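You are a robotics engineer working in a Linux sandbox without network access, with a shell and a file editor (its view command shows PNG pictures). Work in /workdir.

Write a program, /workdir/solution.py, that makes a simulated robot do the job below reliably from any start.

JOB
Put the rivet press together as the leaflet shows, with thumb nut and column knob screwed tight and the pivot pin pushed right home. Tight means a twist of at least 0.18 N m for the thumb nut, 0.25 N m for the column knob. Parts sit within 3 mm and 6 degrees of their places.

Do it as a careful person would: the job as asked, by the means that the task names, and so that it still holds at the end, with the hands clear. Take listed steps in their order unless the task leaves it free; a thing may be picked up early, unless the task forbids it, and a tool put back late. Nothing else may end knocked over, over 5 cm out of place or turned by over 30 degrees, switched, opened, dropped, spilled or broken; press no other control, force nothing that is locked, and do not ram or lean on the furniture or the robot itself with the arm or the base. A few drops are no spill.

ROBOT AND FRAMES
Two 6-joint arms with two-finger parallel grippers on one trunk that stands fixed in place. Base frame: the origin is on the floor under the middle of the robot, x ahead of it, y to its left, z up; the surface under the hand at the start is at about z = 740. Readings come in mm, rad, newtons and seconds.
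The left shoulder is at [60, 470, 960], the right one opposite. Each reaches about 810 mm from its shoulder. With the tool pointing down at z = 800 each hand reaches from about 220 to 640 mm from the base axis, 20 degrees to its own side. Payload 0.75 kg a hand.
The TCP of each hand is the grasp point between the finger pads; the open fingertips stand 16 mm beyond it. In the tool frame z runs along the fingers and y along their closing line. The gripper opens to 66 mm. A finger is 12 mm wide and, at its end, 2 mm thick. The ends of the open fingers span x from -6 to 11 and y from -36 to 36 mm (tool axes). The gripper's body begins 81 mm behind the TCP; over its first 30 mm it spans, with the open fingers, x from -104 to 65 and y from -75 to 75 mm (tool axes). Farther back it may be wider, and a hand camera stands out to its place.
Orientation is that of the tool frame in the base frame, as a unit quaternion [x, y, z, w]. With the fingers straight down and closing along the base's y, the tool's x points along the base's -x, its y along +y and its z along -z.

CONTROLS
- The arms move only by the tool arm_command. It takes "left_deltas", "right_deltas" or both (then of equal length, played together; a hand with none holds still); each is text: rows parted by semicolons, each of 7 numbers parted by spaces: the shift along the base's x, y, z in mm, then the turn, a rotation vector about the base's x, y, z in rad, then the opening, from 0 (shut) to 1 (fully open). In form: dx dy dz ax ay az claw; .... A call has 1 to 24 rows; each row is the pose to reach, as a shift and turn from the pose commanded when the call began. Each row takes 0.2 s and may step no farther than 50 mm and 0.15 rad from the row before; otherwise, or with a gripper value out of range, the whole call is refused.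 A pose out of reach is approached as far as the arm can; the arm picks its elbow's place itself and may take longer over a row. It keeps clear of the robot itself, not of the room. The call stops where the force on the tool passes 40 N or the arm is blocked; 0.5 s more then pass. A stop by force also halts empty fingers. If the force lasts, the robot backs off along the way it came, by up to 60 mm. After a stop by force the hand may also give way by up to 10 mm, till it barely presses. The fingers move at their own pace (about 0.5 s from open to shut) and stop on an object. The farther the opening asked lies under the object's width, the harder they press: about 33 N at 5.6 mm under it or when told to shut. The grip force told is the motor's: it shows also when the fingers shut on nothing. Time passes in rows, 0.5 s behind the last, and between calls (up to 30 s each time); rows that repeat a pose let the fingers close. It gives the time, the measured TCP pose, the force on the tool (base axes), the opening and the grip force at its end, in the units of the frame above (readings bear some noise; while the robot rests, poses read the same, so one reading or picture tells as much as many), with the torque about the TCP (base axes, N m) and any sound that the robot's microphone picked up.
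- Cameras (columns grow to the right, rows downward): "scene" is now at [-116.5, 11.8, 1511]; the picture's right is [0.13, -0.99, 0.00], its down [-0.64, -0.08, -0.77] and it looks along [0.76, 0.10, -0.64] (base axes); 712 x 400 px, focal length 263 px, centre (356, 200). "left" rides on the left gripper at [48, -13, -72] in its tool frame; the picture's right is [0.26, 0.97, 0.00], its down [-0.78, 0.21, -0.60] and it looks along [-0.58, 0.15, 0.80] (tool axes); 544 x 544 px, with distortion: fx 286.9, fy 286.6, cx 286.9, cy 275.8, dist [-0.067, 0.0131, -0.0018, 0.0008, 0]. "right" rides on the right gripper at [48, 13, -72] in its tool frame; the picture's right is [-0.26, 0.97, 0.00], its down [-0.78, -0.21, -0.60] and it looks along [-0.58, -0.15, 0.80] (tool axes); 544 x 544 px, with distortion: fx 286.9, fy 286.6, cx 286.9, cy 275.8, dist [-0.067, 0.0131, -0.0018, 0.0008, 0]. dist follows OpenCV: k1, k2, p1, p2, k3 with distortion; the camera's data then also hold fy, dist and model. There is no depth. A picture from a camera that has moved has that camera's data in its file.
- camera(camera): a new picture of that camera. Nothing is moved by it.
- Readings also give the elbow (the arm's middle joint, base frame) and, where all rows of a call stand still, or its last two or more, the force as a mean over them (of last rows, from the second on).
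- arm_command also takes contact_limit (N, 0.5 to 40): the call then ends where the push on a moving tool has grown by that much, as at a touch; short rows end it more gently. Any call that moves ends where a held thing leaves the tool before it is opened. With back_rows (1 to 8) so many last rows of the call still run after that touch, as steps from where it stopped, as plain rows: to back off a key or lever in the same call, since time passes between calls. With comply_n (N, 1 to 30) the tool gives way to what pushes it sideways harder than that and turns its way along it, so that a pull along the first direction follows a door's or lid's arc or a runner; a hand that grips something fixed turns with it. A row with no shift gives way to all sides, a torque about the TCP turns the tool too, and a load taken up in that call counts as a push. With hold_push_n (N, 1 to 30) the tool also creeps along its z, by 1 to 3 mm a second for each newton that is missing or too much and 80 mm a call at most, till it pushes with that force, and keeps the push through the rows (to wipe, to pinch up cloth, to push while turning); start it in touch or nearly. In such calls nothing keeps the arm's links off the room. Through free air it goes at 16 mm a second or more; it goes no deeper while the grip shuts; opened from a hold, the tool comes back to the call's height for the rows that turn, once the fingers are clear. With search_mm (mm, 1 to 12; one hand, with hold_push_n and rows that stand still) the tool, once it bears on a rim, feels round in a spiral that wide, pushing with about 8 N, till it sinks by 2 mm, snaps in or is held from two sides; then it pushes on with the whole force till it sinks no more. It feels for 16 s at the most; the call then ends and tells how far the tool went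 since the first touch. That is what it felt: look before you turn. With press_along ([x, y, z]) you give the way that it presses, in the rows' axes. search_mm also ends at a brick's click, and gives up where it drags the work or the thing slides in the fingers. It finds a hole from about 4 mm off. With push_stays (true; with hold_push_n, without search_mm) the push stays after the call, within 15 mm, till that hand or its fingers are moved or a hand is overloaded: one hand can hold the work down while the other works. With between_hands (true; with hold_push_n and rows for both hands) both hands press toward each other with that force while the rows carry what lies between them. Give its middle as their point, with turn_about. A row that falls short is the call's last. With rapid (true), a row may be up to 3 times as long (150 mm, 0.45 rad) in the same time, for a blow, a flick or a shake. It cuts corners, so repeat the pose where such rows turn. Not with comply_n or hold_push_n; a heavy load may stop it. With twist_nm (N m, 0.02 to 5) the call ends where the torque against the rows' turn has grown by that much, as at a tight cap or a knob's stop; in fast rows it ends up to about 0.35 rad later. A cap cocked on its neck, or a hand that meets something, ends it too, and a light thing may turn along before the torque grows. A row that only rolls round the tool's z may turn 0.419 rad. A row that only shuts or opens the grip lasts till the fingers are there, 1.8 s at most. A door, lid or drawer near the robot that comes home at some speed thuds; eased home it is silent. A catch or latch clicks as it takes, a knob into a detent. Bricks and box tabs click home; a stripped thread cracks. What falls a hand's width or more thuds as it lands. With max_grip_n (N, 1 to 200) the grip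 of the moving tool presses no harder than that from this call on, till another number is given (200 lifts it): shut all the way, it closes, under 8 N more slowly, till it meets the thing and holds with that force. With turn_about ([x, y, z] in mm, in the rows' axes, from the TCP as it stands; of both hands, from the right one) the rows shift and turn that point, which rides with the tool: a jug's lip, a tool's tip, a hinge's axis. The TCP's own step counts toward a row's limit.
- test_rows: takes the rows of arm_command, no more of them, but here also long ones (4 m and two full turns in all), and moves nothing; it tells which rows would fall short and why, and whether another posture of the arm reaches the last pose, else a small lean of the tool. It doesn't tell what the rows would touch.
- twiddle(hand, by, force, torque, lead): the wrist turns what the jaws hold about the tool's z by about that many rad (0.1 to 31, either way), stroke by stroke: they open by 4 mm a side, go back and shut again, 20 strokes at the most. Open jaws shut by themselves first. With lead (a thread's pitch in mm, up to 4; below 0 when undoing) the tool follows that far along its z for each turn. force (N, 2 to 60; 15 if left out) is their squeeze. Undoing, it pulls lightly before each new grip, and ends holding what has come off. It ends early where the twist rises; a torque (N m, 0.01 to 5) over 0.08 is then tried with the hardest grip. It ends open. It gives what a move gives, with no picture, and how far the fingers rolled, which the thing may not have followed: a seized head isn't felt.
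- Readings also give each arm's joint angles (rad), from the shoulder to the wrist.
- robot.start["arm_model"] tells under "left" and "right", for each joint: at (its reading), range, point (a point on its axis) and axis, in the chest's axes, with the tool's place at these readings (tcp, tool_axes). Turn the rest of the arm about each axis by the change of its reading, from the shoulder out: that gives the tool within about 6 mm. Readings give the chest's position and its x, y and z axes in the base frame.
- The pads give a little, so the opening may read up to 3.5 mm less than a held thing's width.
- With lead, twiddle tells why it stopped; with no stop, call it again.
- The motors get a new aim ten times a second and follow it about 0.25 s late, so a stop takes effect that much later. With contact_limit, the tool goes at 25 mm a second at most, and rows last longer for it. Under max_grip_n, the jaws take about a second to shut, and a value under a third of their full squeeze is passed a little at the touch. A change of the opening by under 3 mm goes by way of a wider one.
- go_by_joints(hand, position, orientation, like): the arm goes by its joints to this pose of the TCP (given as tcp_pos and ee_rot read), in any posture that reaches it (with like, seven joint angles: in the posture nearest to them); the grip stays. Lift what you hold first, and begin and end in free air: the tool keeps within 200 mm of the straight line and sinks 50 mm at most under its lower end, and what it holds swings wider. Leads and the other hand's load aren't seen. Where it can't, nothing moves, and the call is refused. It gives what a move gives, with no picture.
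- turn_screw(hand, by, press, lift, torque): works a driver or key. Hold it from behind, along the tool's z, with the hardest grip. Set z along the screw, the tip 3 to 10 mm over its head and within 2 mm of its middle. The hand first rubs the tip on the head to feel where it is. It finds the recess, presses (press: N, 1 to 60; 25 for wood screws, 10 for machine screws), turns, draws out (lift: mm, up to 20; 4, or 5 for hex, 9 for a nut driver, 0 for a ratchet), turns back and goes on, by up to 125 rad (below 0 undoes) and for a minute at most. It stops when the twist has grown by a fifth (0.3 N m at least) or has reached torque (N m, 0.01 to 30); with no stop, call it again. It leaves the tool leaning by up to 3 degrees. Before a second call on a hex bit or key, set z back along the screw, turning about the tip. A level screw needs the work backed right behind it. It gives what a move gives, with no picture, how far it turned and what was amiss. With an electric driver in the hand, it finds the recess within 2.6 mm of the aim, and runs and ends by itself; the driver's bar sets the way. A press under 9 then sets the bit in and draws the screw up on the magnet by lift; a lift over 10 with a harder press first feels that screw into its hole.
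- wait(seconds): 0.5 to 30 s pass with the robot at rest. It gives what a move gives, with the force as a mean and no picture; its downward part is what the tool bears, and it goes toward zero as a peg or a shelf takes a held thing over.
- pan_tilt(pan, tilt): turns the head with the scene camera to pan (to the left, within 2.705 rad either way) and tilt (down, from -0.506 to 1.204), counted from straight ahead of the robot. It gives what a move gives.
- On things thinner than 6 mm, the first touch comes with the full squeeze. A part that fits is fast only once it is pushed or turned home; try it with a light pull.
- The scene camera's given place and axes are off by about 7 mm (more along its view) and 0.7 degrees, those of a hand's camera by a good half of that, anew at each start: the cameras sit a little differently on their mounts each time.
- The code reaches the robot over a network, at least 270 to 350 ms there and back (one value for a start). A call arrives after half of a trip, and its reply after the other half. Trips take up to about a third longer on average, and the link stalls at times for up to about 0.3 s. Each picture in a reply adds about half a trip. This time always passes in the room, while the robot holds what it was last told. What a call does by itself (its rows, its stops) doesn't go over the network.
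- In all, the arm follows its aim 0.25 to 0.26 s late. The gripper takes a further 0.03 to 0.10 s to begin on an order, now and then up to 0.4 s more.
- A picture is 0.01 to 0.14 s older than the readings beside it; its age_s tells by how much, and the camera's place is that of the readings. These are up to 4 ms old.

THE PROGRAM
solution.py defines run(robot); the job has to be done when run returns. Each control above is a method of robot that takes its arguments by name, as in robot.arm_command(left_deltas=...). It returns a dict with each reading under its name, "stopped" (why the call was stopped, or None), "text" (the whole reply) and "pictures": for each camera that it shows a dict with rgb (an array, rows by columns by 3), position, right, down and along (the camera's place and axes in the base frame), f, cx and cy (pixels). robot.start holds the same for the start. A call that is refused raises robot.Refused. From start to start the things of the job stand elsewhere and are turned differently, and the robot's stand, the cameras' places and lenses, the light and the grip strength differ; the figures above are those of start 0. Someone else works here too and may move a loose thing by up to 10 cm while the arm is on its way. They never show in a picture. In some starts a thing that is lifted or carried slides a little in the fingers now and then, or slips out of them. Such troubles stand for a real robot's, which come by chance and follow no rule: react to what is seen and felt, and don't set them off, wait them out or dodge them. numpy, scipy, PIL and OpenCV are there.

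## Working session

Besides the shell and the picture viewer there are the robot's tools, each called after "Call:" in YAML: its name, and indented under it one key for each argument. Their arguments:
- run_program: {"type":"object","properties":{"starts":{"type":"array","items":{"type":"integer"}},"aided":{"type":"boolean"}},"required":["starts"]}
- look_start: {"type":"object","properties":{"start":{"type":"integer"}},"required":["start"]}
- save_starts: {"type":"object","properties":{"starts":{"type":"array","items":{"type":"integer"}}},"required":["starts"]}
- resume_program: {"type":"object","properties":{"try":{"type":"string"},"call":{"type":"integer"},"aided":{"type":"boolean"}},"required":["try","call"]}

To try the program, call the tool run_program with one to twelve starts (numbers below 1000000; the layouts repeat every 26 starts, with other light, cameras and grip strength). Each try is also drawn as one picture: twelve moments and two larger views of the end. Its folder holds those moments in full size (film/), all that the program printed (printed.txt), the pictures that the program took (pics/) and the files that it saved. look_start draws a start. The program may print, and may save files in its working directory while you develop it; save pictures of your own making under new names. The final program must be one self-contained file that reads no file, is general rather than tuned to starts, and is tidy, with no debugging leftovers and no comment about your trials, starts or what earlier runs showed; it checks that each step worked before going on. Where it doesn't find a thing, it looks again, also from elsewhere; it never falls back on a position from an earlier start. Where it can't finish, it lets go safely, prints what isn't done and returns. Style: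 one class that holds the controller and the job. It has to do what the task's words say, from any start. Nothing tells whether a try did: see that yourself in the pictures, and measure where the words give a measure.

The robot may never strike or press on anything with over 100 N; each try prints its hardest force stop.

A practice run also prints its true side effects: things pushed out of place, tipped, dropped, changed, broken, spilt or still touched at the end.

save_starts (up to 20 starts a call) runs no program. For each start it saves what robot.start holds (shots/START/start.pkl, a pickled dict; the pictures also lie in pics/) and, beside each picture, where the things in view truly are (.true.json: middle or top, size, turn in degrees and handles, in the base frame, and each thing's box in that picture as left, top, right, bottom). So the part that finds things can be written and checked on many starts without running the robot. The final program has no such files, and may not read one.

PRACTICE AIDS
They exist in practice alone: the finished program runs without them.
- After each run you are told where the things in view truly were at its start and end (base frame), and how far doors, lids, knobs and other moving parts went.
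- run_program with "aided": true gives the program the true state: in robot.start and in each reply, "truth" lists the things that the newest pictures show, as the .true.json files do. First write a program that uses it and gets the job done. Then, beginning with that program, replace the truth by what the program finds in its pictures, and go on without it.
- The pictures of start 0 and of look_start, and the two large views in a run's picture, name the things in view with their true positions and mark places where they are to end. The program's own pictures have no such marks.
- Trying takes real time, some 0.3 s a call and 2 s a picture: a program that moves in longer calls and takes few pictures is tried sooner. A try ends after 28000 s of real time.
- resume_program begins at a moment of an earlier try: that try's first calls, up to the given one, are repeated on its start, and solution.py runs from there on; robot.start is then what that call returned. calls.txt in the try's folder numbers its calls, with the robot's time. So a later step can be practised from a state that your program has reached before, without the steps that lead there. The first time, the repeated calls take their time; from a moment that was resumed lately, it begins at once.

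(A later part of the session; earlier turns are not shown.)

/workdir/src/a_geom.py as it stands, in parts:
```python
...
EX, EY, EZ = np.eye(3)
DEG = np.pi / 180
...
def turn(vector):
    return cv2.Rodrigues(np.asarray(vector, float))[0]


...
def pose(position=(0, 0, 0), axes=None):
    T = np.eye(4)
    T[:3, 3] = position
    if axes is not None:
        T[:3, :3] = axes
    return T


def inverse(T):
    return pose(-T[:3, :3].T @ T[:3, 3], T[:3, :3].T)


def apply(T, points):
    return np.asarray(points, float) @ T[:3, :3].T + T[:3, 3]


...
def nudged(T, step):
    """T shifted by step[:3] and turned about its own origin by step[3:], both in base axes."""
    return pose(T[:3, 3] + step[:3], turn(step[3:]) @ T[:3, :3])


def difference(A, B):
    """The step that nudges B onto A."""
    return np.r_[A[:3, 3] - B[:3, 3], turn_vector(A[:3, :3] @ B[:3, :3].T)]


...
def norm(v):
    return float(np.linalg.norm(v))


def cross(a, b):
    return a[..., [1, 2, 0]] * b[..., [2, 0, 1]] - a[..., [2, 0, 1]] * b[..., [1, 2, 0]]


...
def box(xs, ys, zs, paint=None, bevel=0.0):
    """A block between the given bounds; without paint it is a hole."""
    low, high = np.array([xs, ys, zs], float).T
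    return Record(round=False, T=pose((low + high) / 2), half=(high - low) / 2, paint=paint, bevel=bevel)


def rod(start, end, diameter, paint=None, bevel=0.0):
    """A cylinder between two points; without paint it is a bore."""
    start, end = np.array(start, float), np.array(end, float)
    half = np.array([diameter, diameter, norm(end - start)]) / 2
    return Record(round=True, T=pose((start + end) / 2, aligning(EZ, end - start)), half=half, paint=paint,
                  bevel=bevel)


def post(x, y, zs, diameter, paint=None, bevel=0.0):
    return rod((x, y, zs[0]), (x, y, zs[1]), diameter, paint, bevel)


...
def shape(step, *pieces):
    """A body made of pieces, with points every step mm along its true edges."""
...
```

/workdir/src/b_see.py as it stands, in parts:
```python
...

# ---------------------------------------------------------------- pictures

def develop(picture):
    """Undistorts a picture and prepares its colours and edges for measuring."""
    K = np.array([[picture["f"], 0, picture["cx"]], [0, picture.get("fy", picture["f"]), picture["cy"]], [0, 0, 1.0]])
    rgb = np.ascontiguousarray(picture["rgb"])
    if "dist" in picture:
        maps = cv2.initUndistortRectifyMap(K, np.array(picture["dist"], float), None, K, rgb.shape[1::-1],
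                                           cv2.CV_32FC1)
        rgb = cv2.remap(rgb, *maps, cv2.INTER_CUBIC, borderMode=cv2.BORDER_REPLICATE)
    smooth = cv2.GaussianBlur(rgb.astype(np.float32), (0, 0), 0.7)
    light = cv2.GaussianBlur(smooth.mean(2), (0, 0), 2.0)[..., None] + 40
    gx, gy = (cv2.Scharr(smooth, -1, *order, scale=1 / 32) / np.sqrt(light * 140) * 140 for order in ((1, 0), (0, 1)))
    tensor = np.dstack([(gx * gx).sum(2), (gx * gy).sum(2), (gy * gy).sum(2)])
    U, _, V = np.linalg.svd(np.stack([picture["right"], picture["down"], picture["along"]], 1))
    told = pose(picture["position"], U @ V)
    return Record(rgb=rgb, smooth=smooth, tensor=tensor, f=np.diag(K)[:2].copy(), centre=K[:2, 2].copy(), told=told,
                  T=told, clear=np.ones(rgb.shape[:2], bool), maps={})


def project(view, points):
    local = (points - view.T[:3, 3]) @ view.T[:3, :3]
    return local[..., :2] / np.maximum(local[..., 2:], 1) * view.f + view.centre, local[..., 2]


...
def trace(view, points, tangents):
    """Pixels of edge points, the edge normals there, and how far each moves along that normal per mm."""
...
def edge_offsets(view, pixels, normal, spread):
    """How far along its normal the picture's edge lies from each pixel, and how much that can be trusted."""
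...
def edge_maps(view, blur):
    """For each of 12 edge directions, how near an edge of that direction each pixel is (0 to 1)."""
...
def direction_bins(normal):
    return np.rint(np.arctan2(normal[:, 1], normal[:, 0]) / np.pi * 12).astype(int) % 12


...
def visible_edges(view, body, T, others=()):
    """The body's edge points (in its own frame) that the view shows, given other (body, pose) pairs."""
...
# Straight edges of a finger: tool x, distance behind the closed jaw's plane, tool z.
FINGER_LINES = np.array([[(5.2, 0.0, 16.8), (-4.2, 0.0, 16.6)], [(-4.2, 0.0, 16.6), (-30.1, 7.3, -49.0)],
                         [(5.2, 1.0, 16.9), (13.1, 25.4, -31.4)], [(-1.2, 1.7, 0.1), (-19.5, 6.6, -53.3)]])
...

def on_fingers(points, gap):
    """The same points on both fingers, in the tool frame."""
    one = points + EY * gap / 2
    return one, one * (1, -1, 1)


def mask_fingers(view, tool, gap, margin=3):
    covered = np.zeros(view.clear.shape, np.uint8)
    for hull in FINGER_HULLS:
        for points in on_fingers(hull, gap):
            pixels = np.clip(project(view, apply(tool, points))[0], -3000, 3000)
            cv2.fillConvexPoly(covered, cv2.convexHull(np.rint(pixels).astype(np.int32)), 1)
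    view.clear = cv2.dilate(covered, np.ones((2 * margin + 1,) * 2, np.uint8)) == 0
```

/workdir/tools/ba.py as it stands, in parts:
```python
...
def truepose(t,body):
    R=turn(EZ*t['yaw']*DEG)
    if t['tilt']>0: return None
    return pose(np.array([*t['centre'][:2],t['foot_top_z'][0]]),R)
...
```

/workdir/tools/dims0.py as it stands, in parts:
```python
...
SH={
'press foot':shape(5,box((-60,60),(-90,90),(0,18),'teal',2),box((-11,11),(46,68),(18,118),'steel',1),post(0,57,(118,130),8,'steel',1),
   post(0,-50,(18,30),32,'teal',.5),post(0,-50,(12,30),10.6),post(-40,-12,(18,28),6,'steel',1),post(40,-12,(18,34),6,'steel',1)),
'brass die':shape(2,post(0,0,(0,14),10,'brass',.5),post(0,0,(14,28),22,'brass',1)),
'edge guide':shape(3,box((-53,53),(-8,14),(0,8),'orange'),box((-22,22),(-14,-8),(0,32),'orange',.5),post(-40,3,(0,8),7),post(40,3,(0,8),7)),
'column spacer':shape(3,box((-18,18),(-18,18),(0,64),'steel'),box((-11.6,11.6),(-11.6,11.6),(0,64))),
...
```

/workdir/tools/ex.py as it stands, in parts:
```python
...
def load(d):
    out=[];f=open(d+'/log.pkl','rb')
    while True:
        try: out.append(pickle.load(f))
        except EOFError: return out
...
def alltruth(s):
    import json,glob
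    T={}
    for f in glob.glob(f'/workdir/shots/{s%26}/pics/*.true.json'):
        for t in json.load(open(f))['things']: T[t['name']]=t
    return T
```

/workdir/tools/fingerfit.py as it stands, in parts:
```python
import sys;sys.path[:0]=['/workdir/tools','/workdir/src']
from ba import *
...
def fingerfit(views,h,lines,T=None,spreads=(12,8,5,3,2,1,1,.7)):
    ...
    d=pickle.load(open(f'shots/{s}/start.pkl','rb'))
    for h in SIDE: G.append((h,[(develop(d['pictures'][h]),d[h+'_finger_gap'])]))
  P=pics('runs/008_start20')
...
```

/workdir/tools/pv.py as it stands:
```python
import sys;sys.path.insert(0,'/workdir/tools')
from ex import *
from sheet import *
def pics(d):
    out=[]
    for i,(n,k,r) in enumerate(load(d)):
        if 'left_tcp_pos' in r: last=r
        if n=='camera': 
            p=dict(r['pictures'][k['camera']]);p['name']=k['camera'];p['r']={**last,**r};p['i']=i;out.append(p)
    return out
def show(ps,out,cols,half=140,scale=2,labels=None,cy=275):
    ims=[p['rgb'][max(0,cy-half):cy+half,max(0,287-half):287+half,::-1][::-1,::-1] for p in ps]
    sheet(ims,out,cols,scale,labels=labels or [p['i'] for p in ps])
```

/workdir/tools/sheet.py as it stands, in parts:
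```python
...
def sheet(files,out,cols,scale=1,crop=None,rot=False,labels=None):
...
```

```bash
cd /workdir; python3 - <<'E'
import re
s=open('src/b_see.py').read()
a=s.index('FINGER_LINES =');b=s.index('def on_fingers')
s=s[:a]+'''FINGER_LINES = np.array([[(7.5, 0.0, 16.2), (-2.1, 0.0, 16.0)], [(-2.2, 0.0, 15.8), (-26.1, 6.6, -50.6)],
                         [(7.6, 1.8, 17.8), (17.6, 23.1, -31.8)], [(1.6, 1.9, -0.8), (-17.4, 7.0, -54.0)]])
FINGER_HULLS = [np.array(h, float) for h in (
    [(7.6, 0, 16.3), (-2.2, 0, 16.3), (7.6, 1.5, 16.3), (-27.5, 7, -50), (-25.5, 7, -57), (17.5, 6, -36),
     (16.5, 25, -32), (17.5, 8, -58)],
    [(17.5, 6, -36), (16.5, 25, -32), (26.5, 6, -47), (28.5, 7, -53), (24.5, 7, -59), (24.5, 28, -45),
     (26.5, 28, -52), (22.5, 28, -58)],
    [(19.5, 7, -56), (-19.5, 7, -56), (19.5, 7, -80), (-19.5, 7, -80), (19.5, 28, -56), (19.5, 28, -80)])]


'''+s[b:]
open('src/b_see.py','w').write(s)
E
python3 tools/fingerfit.py | head -6 | tail -2
cat > tools/ba2.py <<'E'
import sys;sys.path[:0]=['/workdir/tools','/workdir/src']
from ba import *
from b_see import *
from fingerfit import fingerfit,M
import scipy.linalg as sl
def prep(run,S):
    T=alltruth(S);P=pics(run);V=[];mount={}
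    for p in P:
        for t in p['r'].get('truth',[]): T[t['name']]=t
    st=load(run)[0][2]
    for h in SIDE: mount[h]=fingerfit([(develop(st['pictures'][h]),st[h+'_finger_gap'])],h,FINGER_LINES)[0]
    for p in P:
        h=p['name']
        if h=='scene': continue
        v=develop(p);v.h=h;v.p=p;v.read=v.told@inverse(M[h]);v.mount=mount[h];v.T=v.read@mount[h];v.T0=v.T.copy();mask_fingers(v,v.read,p['r'][h+'_finger_gap']);V.append(v)
    return T,V
def coarse(v,things,reach=50):
    """image-plane search over shift and roll"""
    v.T=v.T0.copy();best=(-1,)
    E=[(T,visible_edges(v,b,T)) for b,T in things.values()]
    X=np.vstack([apply(T,e.points) for T,e in E]);D=np.vstack([e.tangents@T[:3,:3].T for T,e in E]);w=np.concatenate([np.where(e.rim,1,.4) for T,e in E])
    k=np.random.default_rng(0).permutation(len(X))[:500];X,D,w=X[k],D[k],w[k]
    def score(T0,rs,ps,blur):
        mp=edge_maps(v,blur);out=[]
        for roll in rs:
            v.T=T0@pose(axes=turn(EZ*roll));px,z,n,g=trace(v,X,D);bn=direction_bins(n)
            loc=apply(inverse(v.T),X);A=np.array([[a,b,0] for a in ps for b in ps]);Rs=Rotation.from_rotvec(A).as_matrix()
            c=np.einsum('nj,kji->kni',loc,Rs);uv=np.clip(np.rint(c[...,:2]/c[...,2:]*v.f+v.centre),0,543).astype(int)
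            s=(mp[bn,uv[...,1],uv[...,0]]*w).sum(1)/w.sum();i=s.argmax();out.append((s[i],v.T@pose(axes=Rs[i])))
        return max(out,key=lambda x:x[0])
    s,T=score(v.T0,np.radians(np.arange(-8,9,2)),np.radians(np.arange(-9,9.1,1)),5)
    v.T=T;return s
def adjust(V,things,spreads,free=None,dims=None,vprior=(15,.1),tprior=None):
    names=list(things);nv=len(V);dims=dims or {}
    off={};n=6*nv
    for nm in names: off[nm]=n;n+=6
    doff={}
    for nm in dims: doff[nm]=n;n+=6*len(things[nm][0].pieces)
    for sp in spreads:
        A=np.zeros((n,n));b=np.zeros(n)
        for i,v in enumerate(V):
            v.q=[];sl_=slice(6*i,6*i+6)
            Pm=np.diag([1/vprior[0]**2]*3+[1/vprior[1]**2]*3);A[sl_,sl_]+=Pm;b[sl_]+=Pm@difference(v.T0,v.T)
            for nm in names:
                body,T=things[nm];px,z=project(v,apply(T,body.middle))
                if z<20 or z>600 or np.abs(px-272).max()>272+body.radius*287/z: continue
                e=visible_edges(v,body,T,[things[o] for o in names if o!=nm])
                if len(e.points)<5: continue
                X=apply(T,e.points);px,z,nn,g=trace(v,X,e.tangents@T[:3,:3].T);r,w=edge_offsets(v,px,nn,sp);v.q.append(w[e.rim])
                w=w*np.minimum(1,body.step*287/z/3)/sp**2*.3
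                J=np.c_[-g,-cross(X-v.T[:3,3],g),g,cross(X-T[:3,3],g)];idx=np.r_[6*i:6*i+6,off[nm]:off[nm]+6]
                if nm in dims:
                    L=np.zeros((len(X),6*len(body.pieces)));gl=g@T[:3,:3]
                    for k,p in enumerate(body.pieces):
                        m=e.owner==k;u=apply(inverse(p.T),e.points[m])/p.half;gp=gl[m]@p.T[:3,:3]
                        L[m,6*k:6*k+3]=gl[m];h=gp*u
                        if p.round: h=np.c_[h[:,0]+h[:,1],0*h[:,0],h[:,2]]
                        L[m,6*k+3:6*k+6]=h
                    J=np.c_[J,L];idx=np.r_[idx,doff[nm]:doff[nm]+L.shape[1]]
                A[np.ix_(idx,idx)]+=J.T@(J*w[:,None]);b[idx]+=J.T@(w*r)
            v.q=np.concatenate(v.q).mean() if v.q else 0
        for nm in names:
            s_=slice(off[nm],off[nm]+6);T0,sig=tprior[nm];Pm=np.diag(1/np.array(sig)**2);A[s_,s_]+=Pm;b[s_]+=Pm@difference(T0,things[nm][1])
        for nm in dims:
            k=6*len(things[nm][0].pieces);A[doff[nm]:doff[nm]+k,doff[nm]:doff[nm]+k]+=np.eye(k)/dims[nm]**2
        x=np.linalg.solve(A,b)
        for i,v in enumerate(V): v.T=nudged(v.T,x[6*i:6*i+6])
        for nm in names: things[nm]=(things[nm][0],nudged(things[nm][1],x[off[nm]:off[nm]+6]))
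    C=np.linalg.inv(A)
    for i,v in enumerate(V): v.cov=C[6*i:6*i+6,6*i:6*i+6]
    return {nm:(x[doff[nm]:doff[nm]+6*len(things[nm][0].pieces)].reshape(-1,6),np.sqrt(np.diag(C))[doff[nm]:doff[nm]+6*len(things[nm][0].pieces)].reshape(-1,6)) for nm in dims}
def draw2(v,things,scale=2,crop=None,col=(0,255,0)):
    im=cv2.resize(v.rgb[:,:,::-1],None,fx=scale,fy=scale,interpolation=cv2.INTER_CUBIC);things=list(things)
    for k,(body,T) in enumerate(things):
        e=visible_edges(v,body,T,things[:k]+things[k+1:]);uv,z=project(v,apply(T,e.points))
        for u in ((uv+.5)*scale-.5).round().astype(int): im[u[1]:u[1]+1+(scale>1.9),u[0]:u[0]+1+(scale>1.9)]=col
    if crop is not None: im=im[int(max(0,crop[1])*scale):int(crop[3]*scale),int(max(0,crop[0])*scale):int(crop[2]*scale)]
    return im[::-1,::-1].copy()
def cropat(v,X,half):
    u=np.clip(project(v,np.array(X,float))[0],half,544-half);return (u[0]-half,u[1]-half,u[0]+half,u[1]+half)
E
cat > /tmp/t.py <<'E'
import sys,time;sys.path[:0]=['/workdir/tools','/workdir/src']
from ba2 import *
from dims0 import SH
T,V=prep('runs/007_start20',20)
things={n:(SH[n],truepose(t,SH[n])) for n,t in T.items() if n in SH and t['tilt']==0}
tp={n:(t[1].copy(),[.3,.3,.1,.001,.001,.005]) for n,t in things.items()}
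t0=time.time()
for v in V: 
    s=coarse(v,things);v.maps={};adjust([v],dict(things),(8,6,4,3,2,1.5,1),tprior=tp);d=difference(v.T@inverse(v.mount),v.read);print(v.p['i'],round(s),round(v.q,2),d[:3],d[3:]/DEG)
print(time.time()-t0)
sheet([draw2(V[i],things.values(),2,(100,70,470,440)) for i in (0,2,3,7)],'v/a.png',2)
E
python3 /tmp/t.py
```

```text
4 [0.46 0.57 0.58 0.65 0.93] [ 0.01 -0.21 -0.02 -0.04  0.   -0.07] [2.86 2.44 3.94 0.16 0.16 0.27]
[[[7.48, 0.02, 16.83], [-2.11, -0.14, 16.47]], [[-2.2, 0.02, 15.8], [-26.06, 6.58, -50.62]], [[7.57, 1.82, 17.8], [17.63, 23.06, -31.81]], [[1.59, 1.92, -0.8], [-17.36, 7.04, -54.01]]]
5 197 0.58 [-4.21 -1.19 -0.2 ] [-4.55  0.99  3.81]
7 210 0.51 [-4.08 -1.78  2.22] [-4.51  1.29  5.33]
11 200 0.47 [-1.14  6.68  0.62] [-4.61  0.92  5.27]
13 205 0.53 [-9.56  2.36 -3.81] [-4.14  2.24  5.22]
17 214 0.55 [-6.59 -2.47  0.32] [-3.9   3.21  3.87]
19 197 0.5 [-0.2  -2.05  3.88] [-4.43  2.09  4.69]
24 208 0.57 [ 1.37 -0.71  6.99] [-4.46 -0.52  4.3 ]
26 221 0.59 [5.67 0.67 4.43] [-4.29 -0.37  5.7 ]
28 232 0.67 [ 3.54 -3.9   3.43] [-1.95 -0.55  5.98]
30 202 0.66 [-2.81  1.71  7.65] [-2.96 -1.3   6.6 ]
32 188 0.51 [-4.87  2.04 -4.02] [-3.64 -1.08  6.94]
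34 223 0.33 [-3.6   3.25 13.13] [2.8  2.72 5.92]
36 233 0.88 [ 1.23 -0.81 -0.42] [ 1.17 -1.71  5.19]
41 204 0.83 [ 3.83 -0.04 -1.58] [-1.16 -0.15  5.28]
43 227 0.48 [4.82 6.17 2.19] [-1.62 -2.77  6.76]
45 204 0.16 [-3.46  9.92  6.42] [-7.81  7.07 -2.78]
47 217 0.58 [-1.36 -0.89  1.88] [-4.89  0.29  4.91]
51 194 0.51 [-0.98 -0.51  4.41] [-4.61 -0.41  4.12]
56 192 0.51 [-1.33  2.84  3.14] [-5.77 -0.65  4.11]
58 186 0.41 [ 1.79 -0.26  4.63] [-5.19 -0.63  4.64]
62 189 0.58 [6.08 3.59 6.72] [-4.16 -0.08  5.99]
66 203 0.57 [-1.24  0.54  2.23] [-4.24 -1.24  5.68]
68 171 0.18 [ 0.07  5.82 -2.52] [8.91 2.98 3.25]
72 208 0.59 [-3.55  0.36 -4.24] [-4.58  0.27  3.85]
74 186 0.56 [1.9  1.33 4.05] [-4.96  0.1   4.9 ]
79 193 0.47 [-0.59  0.85  1.25] [-4.28 -1.01  4.33]
81 209 0.57 [3.47 3.18 6.31] [-4.37 -1.43  5.04]
83 205 0.61 [4.64 7.82 6.79] [-3.7  -0.87  6.44]
7.0477025508880615
```

View /workdir/v/a.png

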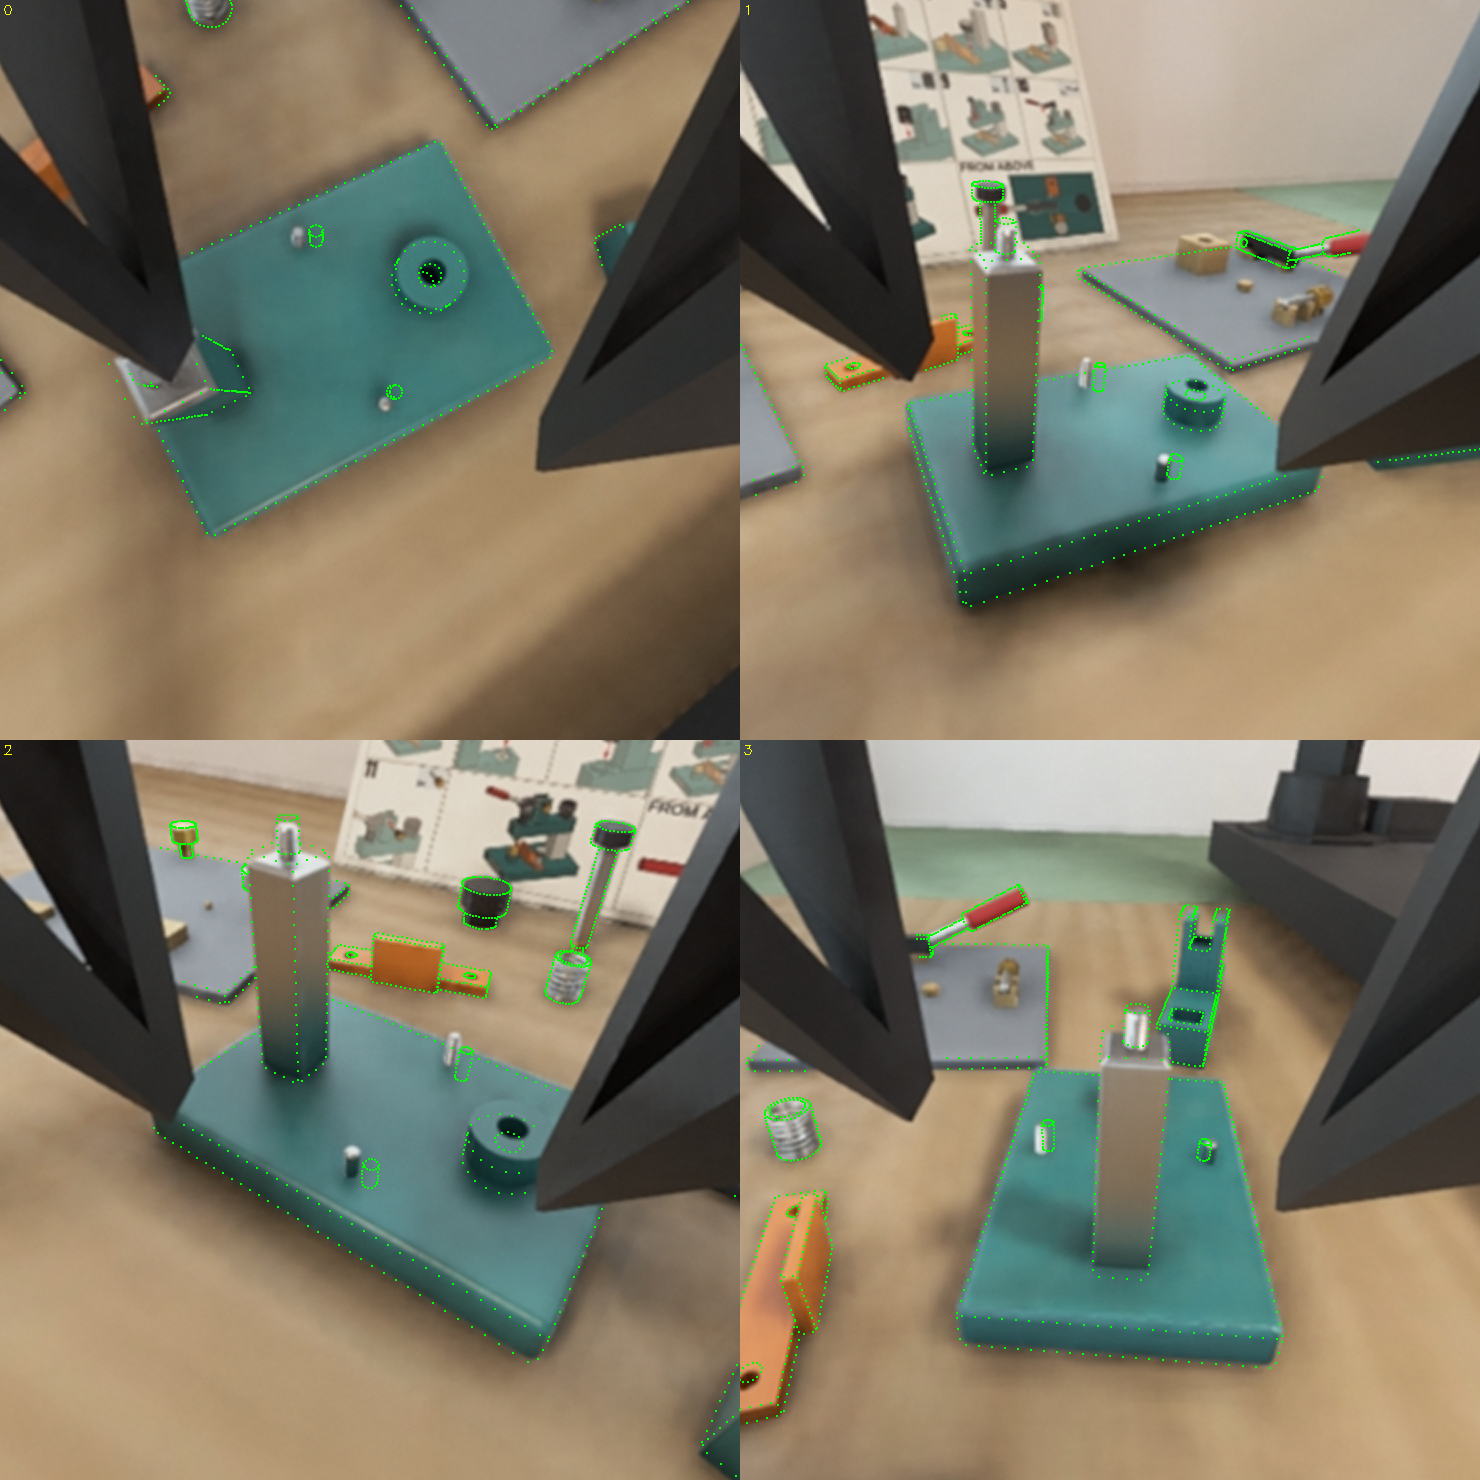

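```bash
cd /workdir; cat > tools/loc.py <<'E'
import sys,time,copy;sys.path[:0]=['/workdir/tools','/workdir/src']
from ba2 import *
from dims0 import SH
def lying(t,L,spin=0):
    a=t['yaw']*DEG
    return None
def scene(T):
    things={n:(SH[n],truepose(t,SH[n])) for n,t in T.items() if n in SH and t['tilt']==0}
    tp={n:(t[1].copy(),[.3,.3,.1,.001,.001,.005]) for n,t in things.items()}
    return things,tp
def locate(V,things,tp):
    done=[]
    for v in V:
        best=None;T0=v.T0.copy()
        prev=[u for u in done if u.q>.45 and u.h==v.h]
        cands=[]
        if prev:
            u=min(prev,key=lambda u:norm(difference(u.read,v.read)*[1,1,1,100,100,100]))
            cands.append(nudged(v.read,difference(u.T@inverse(u.mount),u.read))@v.mount)
        for c in cands+[T0]:
            v.T0=c;coarse(v,things);adjust([v],dict(things),(8,6,4,3,2,1.5,1),tprior=tp,vprior=(8,.05))
            if best is None or v.q>best[0]: best=(v.q,v.T)
            if v.q>.5: break
        v.q,v.T=best;v.T0=T0;v.maps={};done.append(v)
if __name__=='__main__':
  for run,S in(('007_start20',20),('007_start10',10),('007_start8',8),('008_start20',20)):
    T,V=prep('runs/'+run,S);things,tp=scene(T)
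    if run[:3]=='008': V=V[14:]
    locate(V,things,tp);print(run,np.array([v.q for v in V]))
    pickle.dump({v.p['i']:v.T for v in V if v.q>.3},open(f'runs/{run}/cams.pkl','wb'))
E
python3 tools/loc.py
cat > tools/dimfit.py <<'E'
from loc import *
def bounds(p):
    if p.round:
        a,b=p.T[:3,3]-p.T[:3,2]*p.half[2],p.T[:3,3]+p.T[:3,2]*p.half[2];return np.r_[a,b,2*p.half[0]]
    return np.c_[p.T[:3,3]-p.half,p.T[:3,3]+p.half].ravel()
def getrun(run,S):
    T,V=prep('runs/'+run,S);things,tp=scene(T);C=pickle.load(open(f'runs/{run}/cams.pkl','rb'));V=[v for v in V if v.p['i'] in C]
    for v in V: v.T=C[v.p['i']]
    if 'pivot pin' in T:
        t=T['pivot pin'];B=things['ram board'][1] if 'ram board' in things else None
        Tp=pose(t['centre'],B[:3,:3]@turn(EY*np.pi/2))@pose((0,0,-27));things['pivot pin']=(SH['pivot pin'],Tp);tp['pivot pin']=(Tp.copy(),[.5,.5,.5,.01,.01,.01])
    return V,things,tp
if __name__=='__main__':
  run,S=sys.argv[1],int(sys.argv[2]);V,things,tp=getrun(run,S);names=[n for n in things if any(k in n for k in sys.argv[3].split(','))]
  adjust(V,things,(2,1.5),tprior=tp)
  for n in names: things[n]=(copy.deepcopy(things[n][0]),things[n][1])
  for sp in [float(x) for x in sys.argv[4].split(',')]:
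    D=adjust(V,things,(sp,),tprior=tp,dims={n:2 for n in names})
    for n in names:
        b=things[n][0]
        for k,p in enumerate(b.pieces):
            d=D[n][0][k];m=b.owner==k;u=apply(inverse(p.T),b.point[m])/p.half
            p.T[:3,3]+=d[:3];p.half=np.maximum(p.half+(d[[3,3,5]] if p.round else d[3:]),.5);b.point[m]=apply(p.T,u*p.half)
  np.set_printoptions(precision=1)
  for n in names:
    print(n,difference(things[n][1],tp[n][0])*[1,1,1,57,57,57])
    for k,p in enumerate(things[n][0].pieces): print('   ',p.paint,bounds(p),'sd',D[n][1][k])
E
python3 tools/dimfit.py 007_start20 20 foot 6,6,5,4,4,3,3,2,2,1.5,1,1,1;  python3 tools/dimfit.py 007_start10 10 die,guide,spacer,knob,nut 3,3,2,2,1.5,1,1,1; python3 tools/dimfit.py 007_start8 8 head,spring,ram,lever,pin 4,4,3,3,2,2,1.5,1,1,1
```

```text
007_start20 [0.58 0.51 0.49 0.53 0.55 0.5  0.55 0.59 0.65 0.66 0.52 0.3  0.87 0.89 0.48 0.54 0.59 0.51 0.51 0.47 0.6  0.56 0.58 0.62 0.57 0.53 0.56 0.61]
007_start10 [0.52 0.65 0.71 0.67 0.66 0.64 0.58 0.68 0.64 0.62 0.67 0.63 0.65 0.61 0.55 0.66 0.65 0.44 0.63 0.49 0.6  0.41 0.62 0.48 0.56 0.66 0.5  0.43 0.44 0.53 0.58 0.53 0.41 0.49]
007_start8 [0.42 0.43 0.43 0.45 0.42 0.49 0.55 0.47 0.48 0.43 0.41 0.45 0.49 0.44 0.39 0.44 0.45 0.38 0.49 0.51 0.63 0.66 0.5  0.49 0.49 0.69 0.58 0.56 0.52 0.52 0.37 0.58 0.36 0.49 0.45]
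008_start20 [0.6  0.52 0.52 0.51 0.52 0.52 0.51 0.52 0.52 0.49 0.51 0.5  0.51 0.51 0.51 0.52 0.45 0.5  0.55 0.59 0.56 0.52 0.46 0.47 0.53 0.43]
press foot [-0.  -0.   0.   0.   0.   0.4]
    teal [-59.8  59.5 -89.7  89.6   2.9  22.2] sd [0.3 0.3 0.2 0.1 0.1 0.1]
    steel [-11.3  10.8  44.   66.4  23.7 116.4] sd [0.3 0.3 0.3 0.1 0.1 0.2]
    steel [  0.4  54.8 115.7   0.4  54.8 130.1   5.6] sd [0.4 0.4 0.5 0.1 2.  0.5]
    teal [  0.1 -49.9  23.5   0.1 -49.9  39.4  31.9] sd [0.3 0.4 0.3 0.1 2.  0.2]
    None [  0.1 -49.9  11.1   0.1 -49.9  39.5  11.4] sd [0.4 0.4 1.4 0.2 2.  1.4]
    steel [-45.4  -5.3  21.6 -45.4  -5.3  34.3   1. ] sd [0.4 0.4 0.5 0.2 2.  0.5]
    steel [43.1 -4.6 18.8 43.1 -4.6 40.9  3.8] sd [0.4 0.4 1.4 0.2 2.  1.4]
brass die [ 0.  0. -0. -0.  0. -0.]
    brass [ 1.3 -1.  -2.3  1.3 -1.  14.2 11.7] sd [0.5 0.5 1.4 0.2 2.  1.4]
    brass [ 1.3 -0.9 10.6  1.3 -0.9 24.2 21.9] sd [0.5 0.5 0.3 0.  2.  0.1]
edge guide [ 0.   0.  -0.  -0.  -0.  -0.5]
    orange [-53.4  52.8  -8.3  13.6  -2.8   4.6] sd [0.4 0.4 0.3 0.2 0.  0.1]
    orange [-21.9  21.6 -14.4  -8.6  -2.7  28.7] sd [0.4 0.4 0.3 0.1 0.  0.1]
    None [-42.5   2.6  -0.  -42.5   2.6   4.9   6.9] sd [0.4 0.4 1.4 0.1 2.  1.4]
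    None [41.8  2.6 -0.  41.8  2.6  4.7  6.9] sd [0.5 0.4 1.4 0.1 2.  1.4]
column spacer [ 0.   0.  -0.  -0.  -0.   0.1]
    steel [-18.3  17.6 -15.8  20.2  -2.7  61.2] sd [0.5 0.5 0.3 0.1 0.1 0.1]
    None [-11.7  10.9  -9.2  13.6   0.   61.2] sd [0.5 0.5 1.4 0.1 0.1 1.4]
thumb nut [ 0. -0. -0. -0. -0. -0.]
    steel [-0.9 -1.  -2.9 -0.9 -1.  24.  13.8] sd [0.4 0.4 1.4 0.1 2.  1.4]
    steel [-0.8 -0.9 21.6 -0.8 -0.9 33.2 26.4] sd [0.4 0.4 0.2 0.1 2.  0.1]
column knob [ 0. -0. -0.  0. -0. -0.]
    black [ 1.4 -0.6 -2.8  1.4 -0.6 12.  29.4] sd [0.5 0.5 1.4 0.1 2.  1.4]
    black [ 1.4 -0.6 11.2  1.4 -0.6 27.4 37.1] sd [0.4 0.5 0.3 0.1 2.  0.1]
die board [ 0.  -0.   0.  -0.  -0.1  0.1]
    board [-126.3  124.4  -98.8  101.6   -3.3    5.6] sd [0.4 0.5 0.3 0.2 0.2 0.1]
press head [ 0.   0.  -0.   0.   0.1 -0.4]
    teal [-18.1  18.1 -74.6  72.8  -3.5  28.3] sd [0.3 0.3 0.2 0.1 0.1 0.1]
    None [-11.5  11.5  41.3  64.2   0.   28.4] sd [0.4 0.4 1.4 0.1 0.1 1.4]
    teal [-15.9  -7.5 -32.4   0.4  28.8  84.5] sd [0.4 0.4 0.3 0.1 0.1 0.3]
    teal [  8.   16.2 -32.4   0.6  28.6  84.4] sd [0.4 0.4 0.3 0.1 0.1 0.3]
    teal [ -7.6   8.  -33.3  -2.8  26.4  60.1] sd [0.4 0.4 1.4 0.3 0.3 1.4]
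    teal [  1.1 -53.6  28.5   1.1 -53.6  29.5  28.7] sd [0.4 0.4 0.2 0.1 2.  0.1]
    None [  0.4 -54.8  28.4   0.4 -54.8  29.4  26.6] sd [0.4 0.4 0.2 0.1 2.  0.1]
    None [ -0.5 -55.    0.   -0.5 -55.   28.5  16.6] sd [0.4 0.4 1.4 0.2 2.  1.4]
    None [-16.1 -16.   72.6  16.4 -16.   72.6   8.8] sd [0.4 0.4 0.3 0.1 2.  0.1]
return spring [ 0.  0.  0.  0. -0. -0.]
    steel [-0.1  0.4  1.6 -0.1  0.4 22.7 21.2] sd [0.4 0.4 0.2 0.1 2.  0.2]
    None [-0.5  0.9  2.5 -0.5  0.9 22.7 20. ] sd [0.4 0.4 0.3 0.1 2.  0.2]
press ram [ 0.  0. -0.  0.  0.  0.]
    brass [-1.1  1.1 -2.7 -1.1  1.1  5.3 10.8] sd [0.4 0.4 0.4 0.2 2.  0.3]
    steel [-1.2  1.1  6.3 -1.2  1.1 78.  13.9] sd [0.4 0.4 1.4 0.  2.  1.4]
    black [-1.5  0.9 75.3 -1.5  0.9 87.1 24.7] sd [0.4 0.4 0.2 0.  2.  0.1]
press lever [ 0.   0.  -0.  -0.  -0.1 -0.4]
    black [-3.7 10.1 13.9 82.5  4.4 20.1] sd [0.4 0.6 0.3 0.1 0.1 0.1]
    steel [  2.7  12.9  18.2   2.7 -24.8  38.1   5.9] sd [0.4 1.  0.6 0.1 2.  1. ]
    red [  3.3 -26.2  35.    3.3 -78.9  62.3  17.9] sd [0.5 0.5 0.3 0.  2.  0.1]
    None [-4.  74.2 11.7 10.4 74.2 11.7 17.6] sd [0.5 0.7 0.5 0.3 2.  0.2]
ram board [ 0.   0.  -0.   0.1  0.1 -0.3]
    board [-123.6  128.7 -101.3  100.6   -4.5    4.1] sd [0.4 0.5 0.3 0.2 0.1 0.1]
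pivot pin [ 0.   0.  -0.  -0.3  0.  -0.8]
    steel [ 3.1  0.   2.2  3.1  0.  41.9  2.5] sd [0.5 0.6 1.4 0.  2.  1.4]
    brass [ 4.1  0.3 40.4  4.1  0.3 56.7 16.8] sd [0.6 0.6 0.5 0.1 2.  0. ]
```

```bash
cd /workdir; sed -i 's/smooth.mean(2), (0, 0), 2.0)/smooth.mean(2), (0, 0), 5.0)/' src/b_see.py
cat > tools/dims0.py <<'E'
from a_geom import *
SH={
'press foot':shape(5,box((-60,60),(-90,90),(0,22),'teal',2),box((-11,11),(44,66),(22,116),'steel',1),post(0,55,(116,130),8,'steel',1),
   post(0,-50,(22,40),32,'teal',.5),post(0,-50,(22,40),12),post(-42,-5,(22,34),6,'steel',1),post(42,-5,(22,41),6,'steel',1)),
'brass die':shape(2,post(0,0,(0,14),11.6,'brass',.5),post(0,0,(14,28),22,'brass',1)),
'edge guide':shape(3,box((-53,53),(-8,14),(0,8),'orange'),box((-22,22),(-14,-8),(0,32),'orange',.5),post(-42,3,(0,8),7),post(42,3,(0,8),7)),
'column spacer':shape(3,box((-18,18),(-18,18),(0,64),'steel'),box((-11.4,11.4),(-11.4,11.4),(0,64))),
'press head':shape(4,box((-18,18),(-73,73),(0,31),'teal'),box((-11.4,11.4),(41,63.8),(0,31)),box((-16,-8),(-32,0.5),(31,87),'teal'),box((8,16),(-32,0.5),(31,87),'teal'),
   box((-8,8),(-32,0.5),(31,62),'teal'),post(0,-53,(31,34),30,'teal'),post(0,-53,(31,34),24),post(0,-53,(0,31),15),rod((-16,-16,75),(16,-16,75),8.8)),
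'return spring':shape(2,post(0,0,(0,27),21.5,'steel',1),post(0,0,(0,27),17)),
'press ram':shape(2.5,post(0,0,(0,8),10,'brass'),post(0,0,(8,78),14,'steel',.5),post(0,0,(78,90),25,'black',1)),
'press lever':shape(3,box((-7,7),(14,82),(7,23),'black'),rod((0,14,19),(0,-26,38),9,'steel'),rod((0,-26,38),(0,-78,65),18,'red'),rod((-7,72,15),(7,72,15),8.8)),
'pivot pin':shape(2,post(0,0,(0,38),8,'steel',1),post(0,0,(38,54),17.5,'brass')),
'thumb nut':shape(2,post(0,0,(0,24),14,'steel'),post(0,0,(24,36),26.5,'steel')),
'column knob':shape(2.5,post(0,0,(0,14),30,'black'),post(0,0,(14,30),37.3,'black')),
'die board':shape(8,box((-125,125),(-100,100),(0,9),'board',1)),
'ram board':shape(8,box((-125,125),(-100,100),(0,9),'board',1)),
}
E
python3 - <<'E'
s=open('tools/ba2.py').read()
s=s.replace("A[doff[nm]:doff[nm]+k,doff[nm]:doff[nm]+k]+=np.eye(k)/dims[nm]**2","A[doff[nm]:doff[nm]+k,doff[nm]:doff[nm]+k]+=np.eye(k)/dims[nm][0]**2;b[doff[nm]:doff[nm]+k]-=dims[nm][1].ravel()/dims[nm][0]**2")
open('tools/ba2.py','w').write(s)
s=open('tools/dimfit.py').read()
s=s.replace("  for sp in [","  acc={n:np.zeros((len(things[n][0].pieces),6)) for n in names}\n  for sp in [").replace("dims={n:2 for n in names}","dims={n:(.7,acc[n]) for n in names}").replace("        b=things[n][0]\n","        b=things[n][0];acc[n]+=D[n][0]\n").replace(",'sd',D[n][1][k])",")")
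s+='''  if len(sys.argv)>5:
    ims=[]
    for n in names:
        b,T=things[n];c=apply(T,b.middle);vs=sorted([v for v in V if np.abs(project(v,c)[0]-280).max()<70],key=lambda v:norm(v.T[:3,3]-c))[:int(sys.argv[5])]
        for v in vs:
            h=int(b.radius*287/norm(v.T[:3,3]-c)*.95);ims.append(cv2.resize(draw2(v,[(SH[n],T)],400/h/2,cropat(v,c,h)),(400,400)))
    sheet(ims,'v/a.png',5)
'''
open('tools/dimfit.py','w').write(s)
E
python3 tools/loc.py >/dev/null
python3 tools/dimfit.py 007_start20 20 foot 1.5,1,1,1;  python3 tools/dimfit.py 007_start10 10 'brass,guide,spacer,knob,nut' 1.5,1,1,1; python3 tools/dimfit.py 007_start8 8 'head,spring,press ram,lever,pin' 2,2,1.5,1,1,1 4
```

```text
press foot [ 0.   0.1  0.1 -0.   0.   0.4]
    teal [-59.7  59.6 -89.9  89.5   2.1  22.2]
    steel [-11.3  10.9  43.9  66.2  23.4 116.2]
    steel [  0.   55.3 115.9   0.   55.3 130.    7.3]
    teal [  0.1 -50.1  23.3   0.1 -50.1  39.6  31.8]
    None [  0.  -50.   22.2   0.  -50.   39.7  11.6]
    steel [-41.9  -5.   23.3 -41.9  -5.   34.8   5.9]
    steel [42.1 -4.7 23.6 42.1 -4.7 40.3  5.3]
brass die [ 0.  0.  0. -0.  0. -0.]
    brass [ 0.1 -0.   0.8  0.1 -0.  14.  11.6]
    brass [ 0.  -0.  13.8  0.  -0.  27.4 21.8]
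edge guide [-0.3 -0.1 -0.   0.  -0.  -0.3]
    orange [-52.6  53.6  -8.   13.8   0.3   7.7]
    orange [-21.1  22.3 -14.1  -8.2   0.2  31.8]
    None [-41.7   2.9   0.  -41.7   2.9   8.    7. ]
    None [42.5  2.9  0.  42.5  2.9  7.8  7. ]
column spacer [-0.   0.2  0.   0.  -0.   0.1]
    steel [-18.3  17.5 -17.5  18.4   0.5  64.4]
    None [-11.7  10.9 -11.1  11.8  -0.   64.4]
thumb nut [ 0.1 -0.1  0.  -0.   0.   0. ]
    steel [-0.3  0.  -0.1 -0.3  0.  24.  13.8]
    steel [-0.3  0.1 24.3 -0.3  0.1 36.  26.4]
column knob [0. 0. 0. 0. 0. 0.]
    black [ 0.1  0.1  0.3  0.1  0.1 14.  29.5]
    black [ 0.1  0.  14.3  0.1  0.  30.5 37.1]
press head [ 0.2  0.1  0.1 -0.   0.1 -0.2]
    teal [-18.   17.9 -73.7  72.7  -0.1  31.6]
    None [-11.5  11.4  41.3  64.1  -0.   31.6]
    teal [-16.1  -7.8 -31.9   0.7  31.5  87.1]
    teal [  7.6  15.8 -31.9   0.9  31.5  87.1]
    teal [ -7.9   7.8 -32.5   0.7  31.7  62.9]
    teal [ -0.1 -52.6  31.7  -0.1 -52.6  34.4  30.7]
    None [ -0.1 -52.9  31.8  -0.1 -52.9  34.9  24.8]
    None [ -0.1 -52.8   0.   -0.1 -52.8  31.7  14.5]
    None [-16.2 -15.6  75.3  15.9 -15.6  75.3   8.8]
return spring [-0.1 -0.  -0.   0.   0.  -0. ]
    steel [ 0.1 -0.   0.6  0.1 -0.  26.1 20.9]
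    None [-0.2  0.3  0.4 -0.2  0.3 26.2 18.9]
press ram [ 0.1 -0.2  0.  -0.   0.   0. ]
    brass [-0.4  0.1  0.9 -0.4  0.1  8.8 10.6]
    steel [-0.3  0.1  9.8 -0.3  0.1 78.  13.8]
    black [-0.4 -0.1 78.4 -0.4 -0.1 90.1 24.6]
press lever [-0.1 -0.3  0.1 -0.  -0.1 -0.3]
    black [-6.3  7.3 14.1 82.2  8.7 24.4]
    steel [  0.2  13.8  20.6   0.2 -25.7  39.3   8.7]
    red [  0.4 -25.8  38.9   0.4 -78.1  66.   17.7]
    None [-6.7 71.5 14.3  7.3 71.5 14.3  9.5]
pivot pin [ 0.3 -0.6  0.1 -0.5  0.  -0.4]
    steel [-0.6  0.3  0.9 -0.6  0.3 38.7  5.9]
    brass [ 0.4  0.2 38.2  0.4  0.2 54.4 16.7]
```

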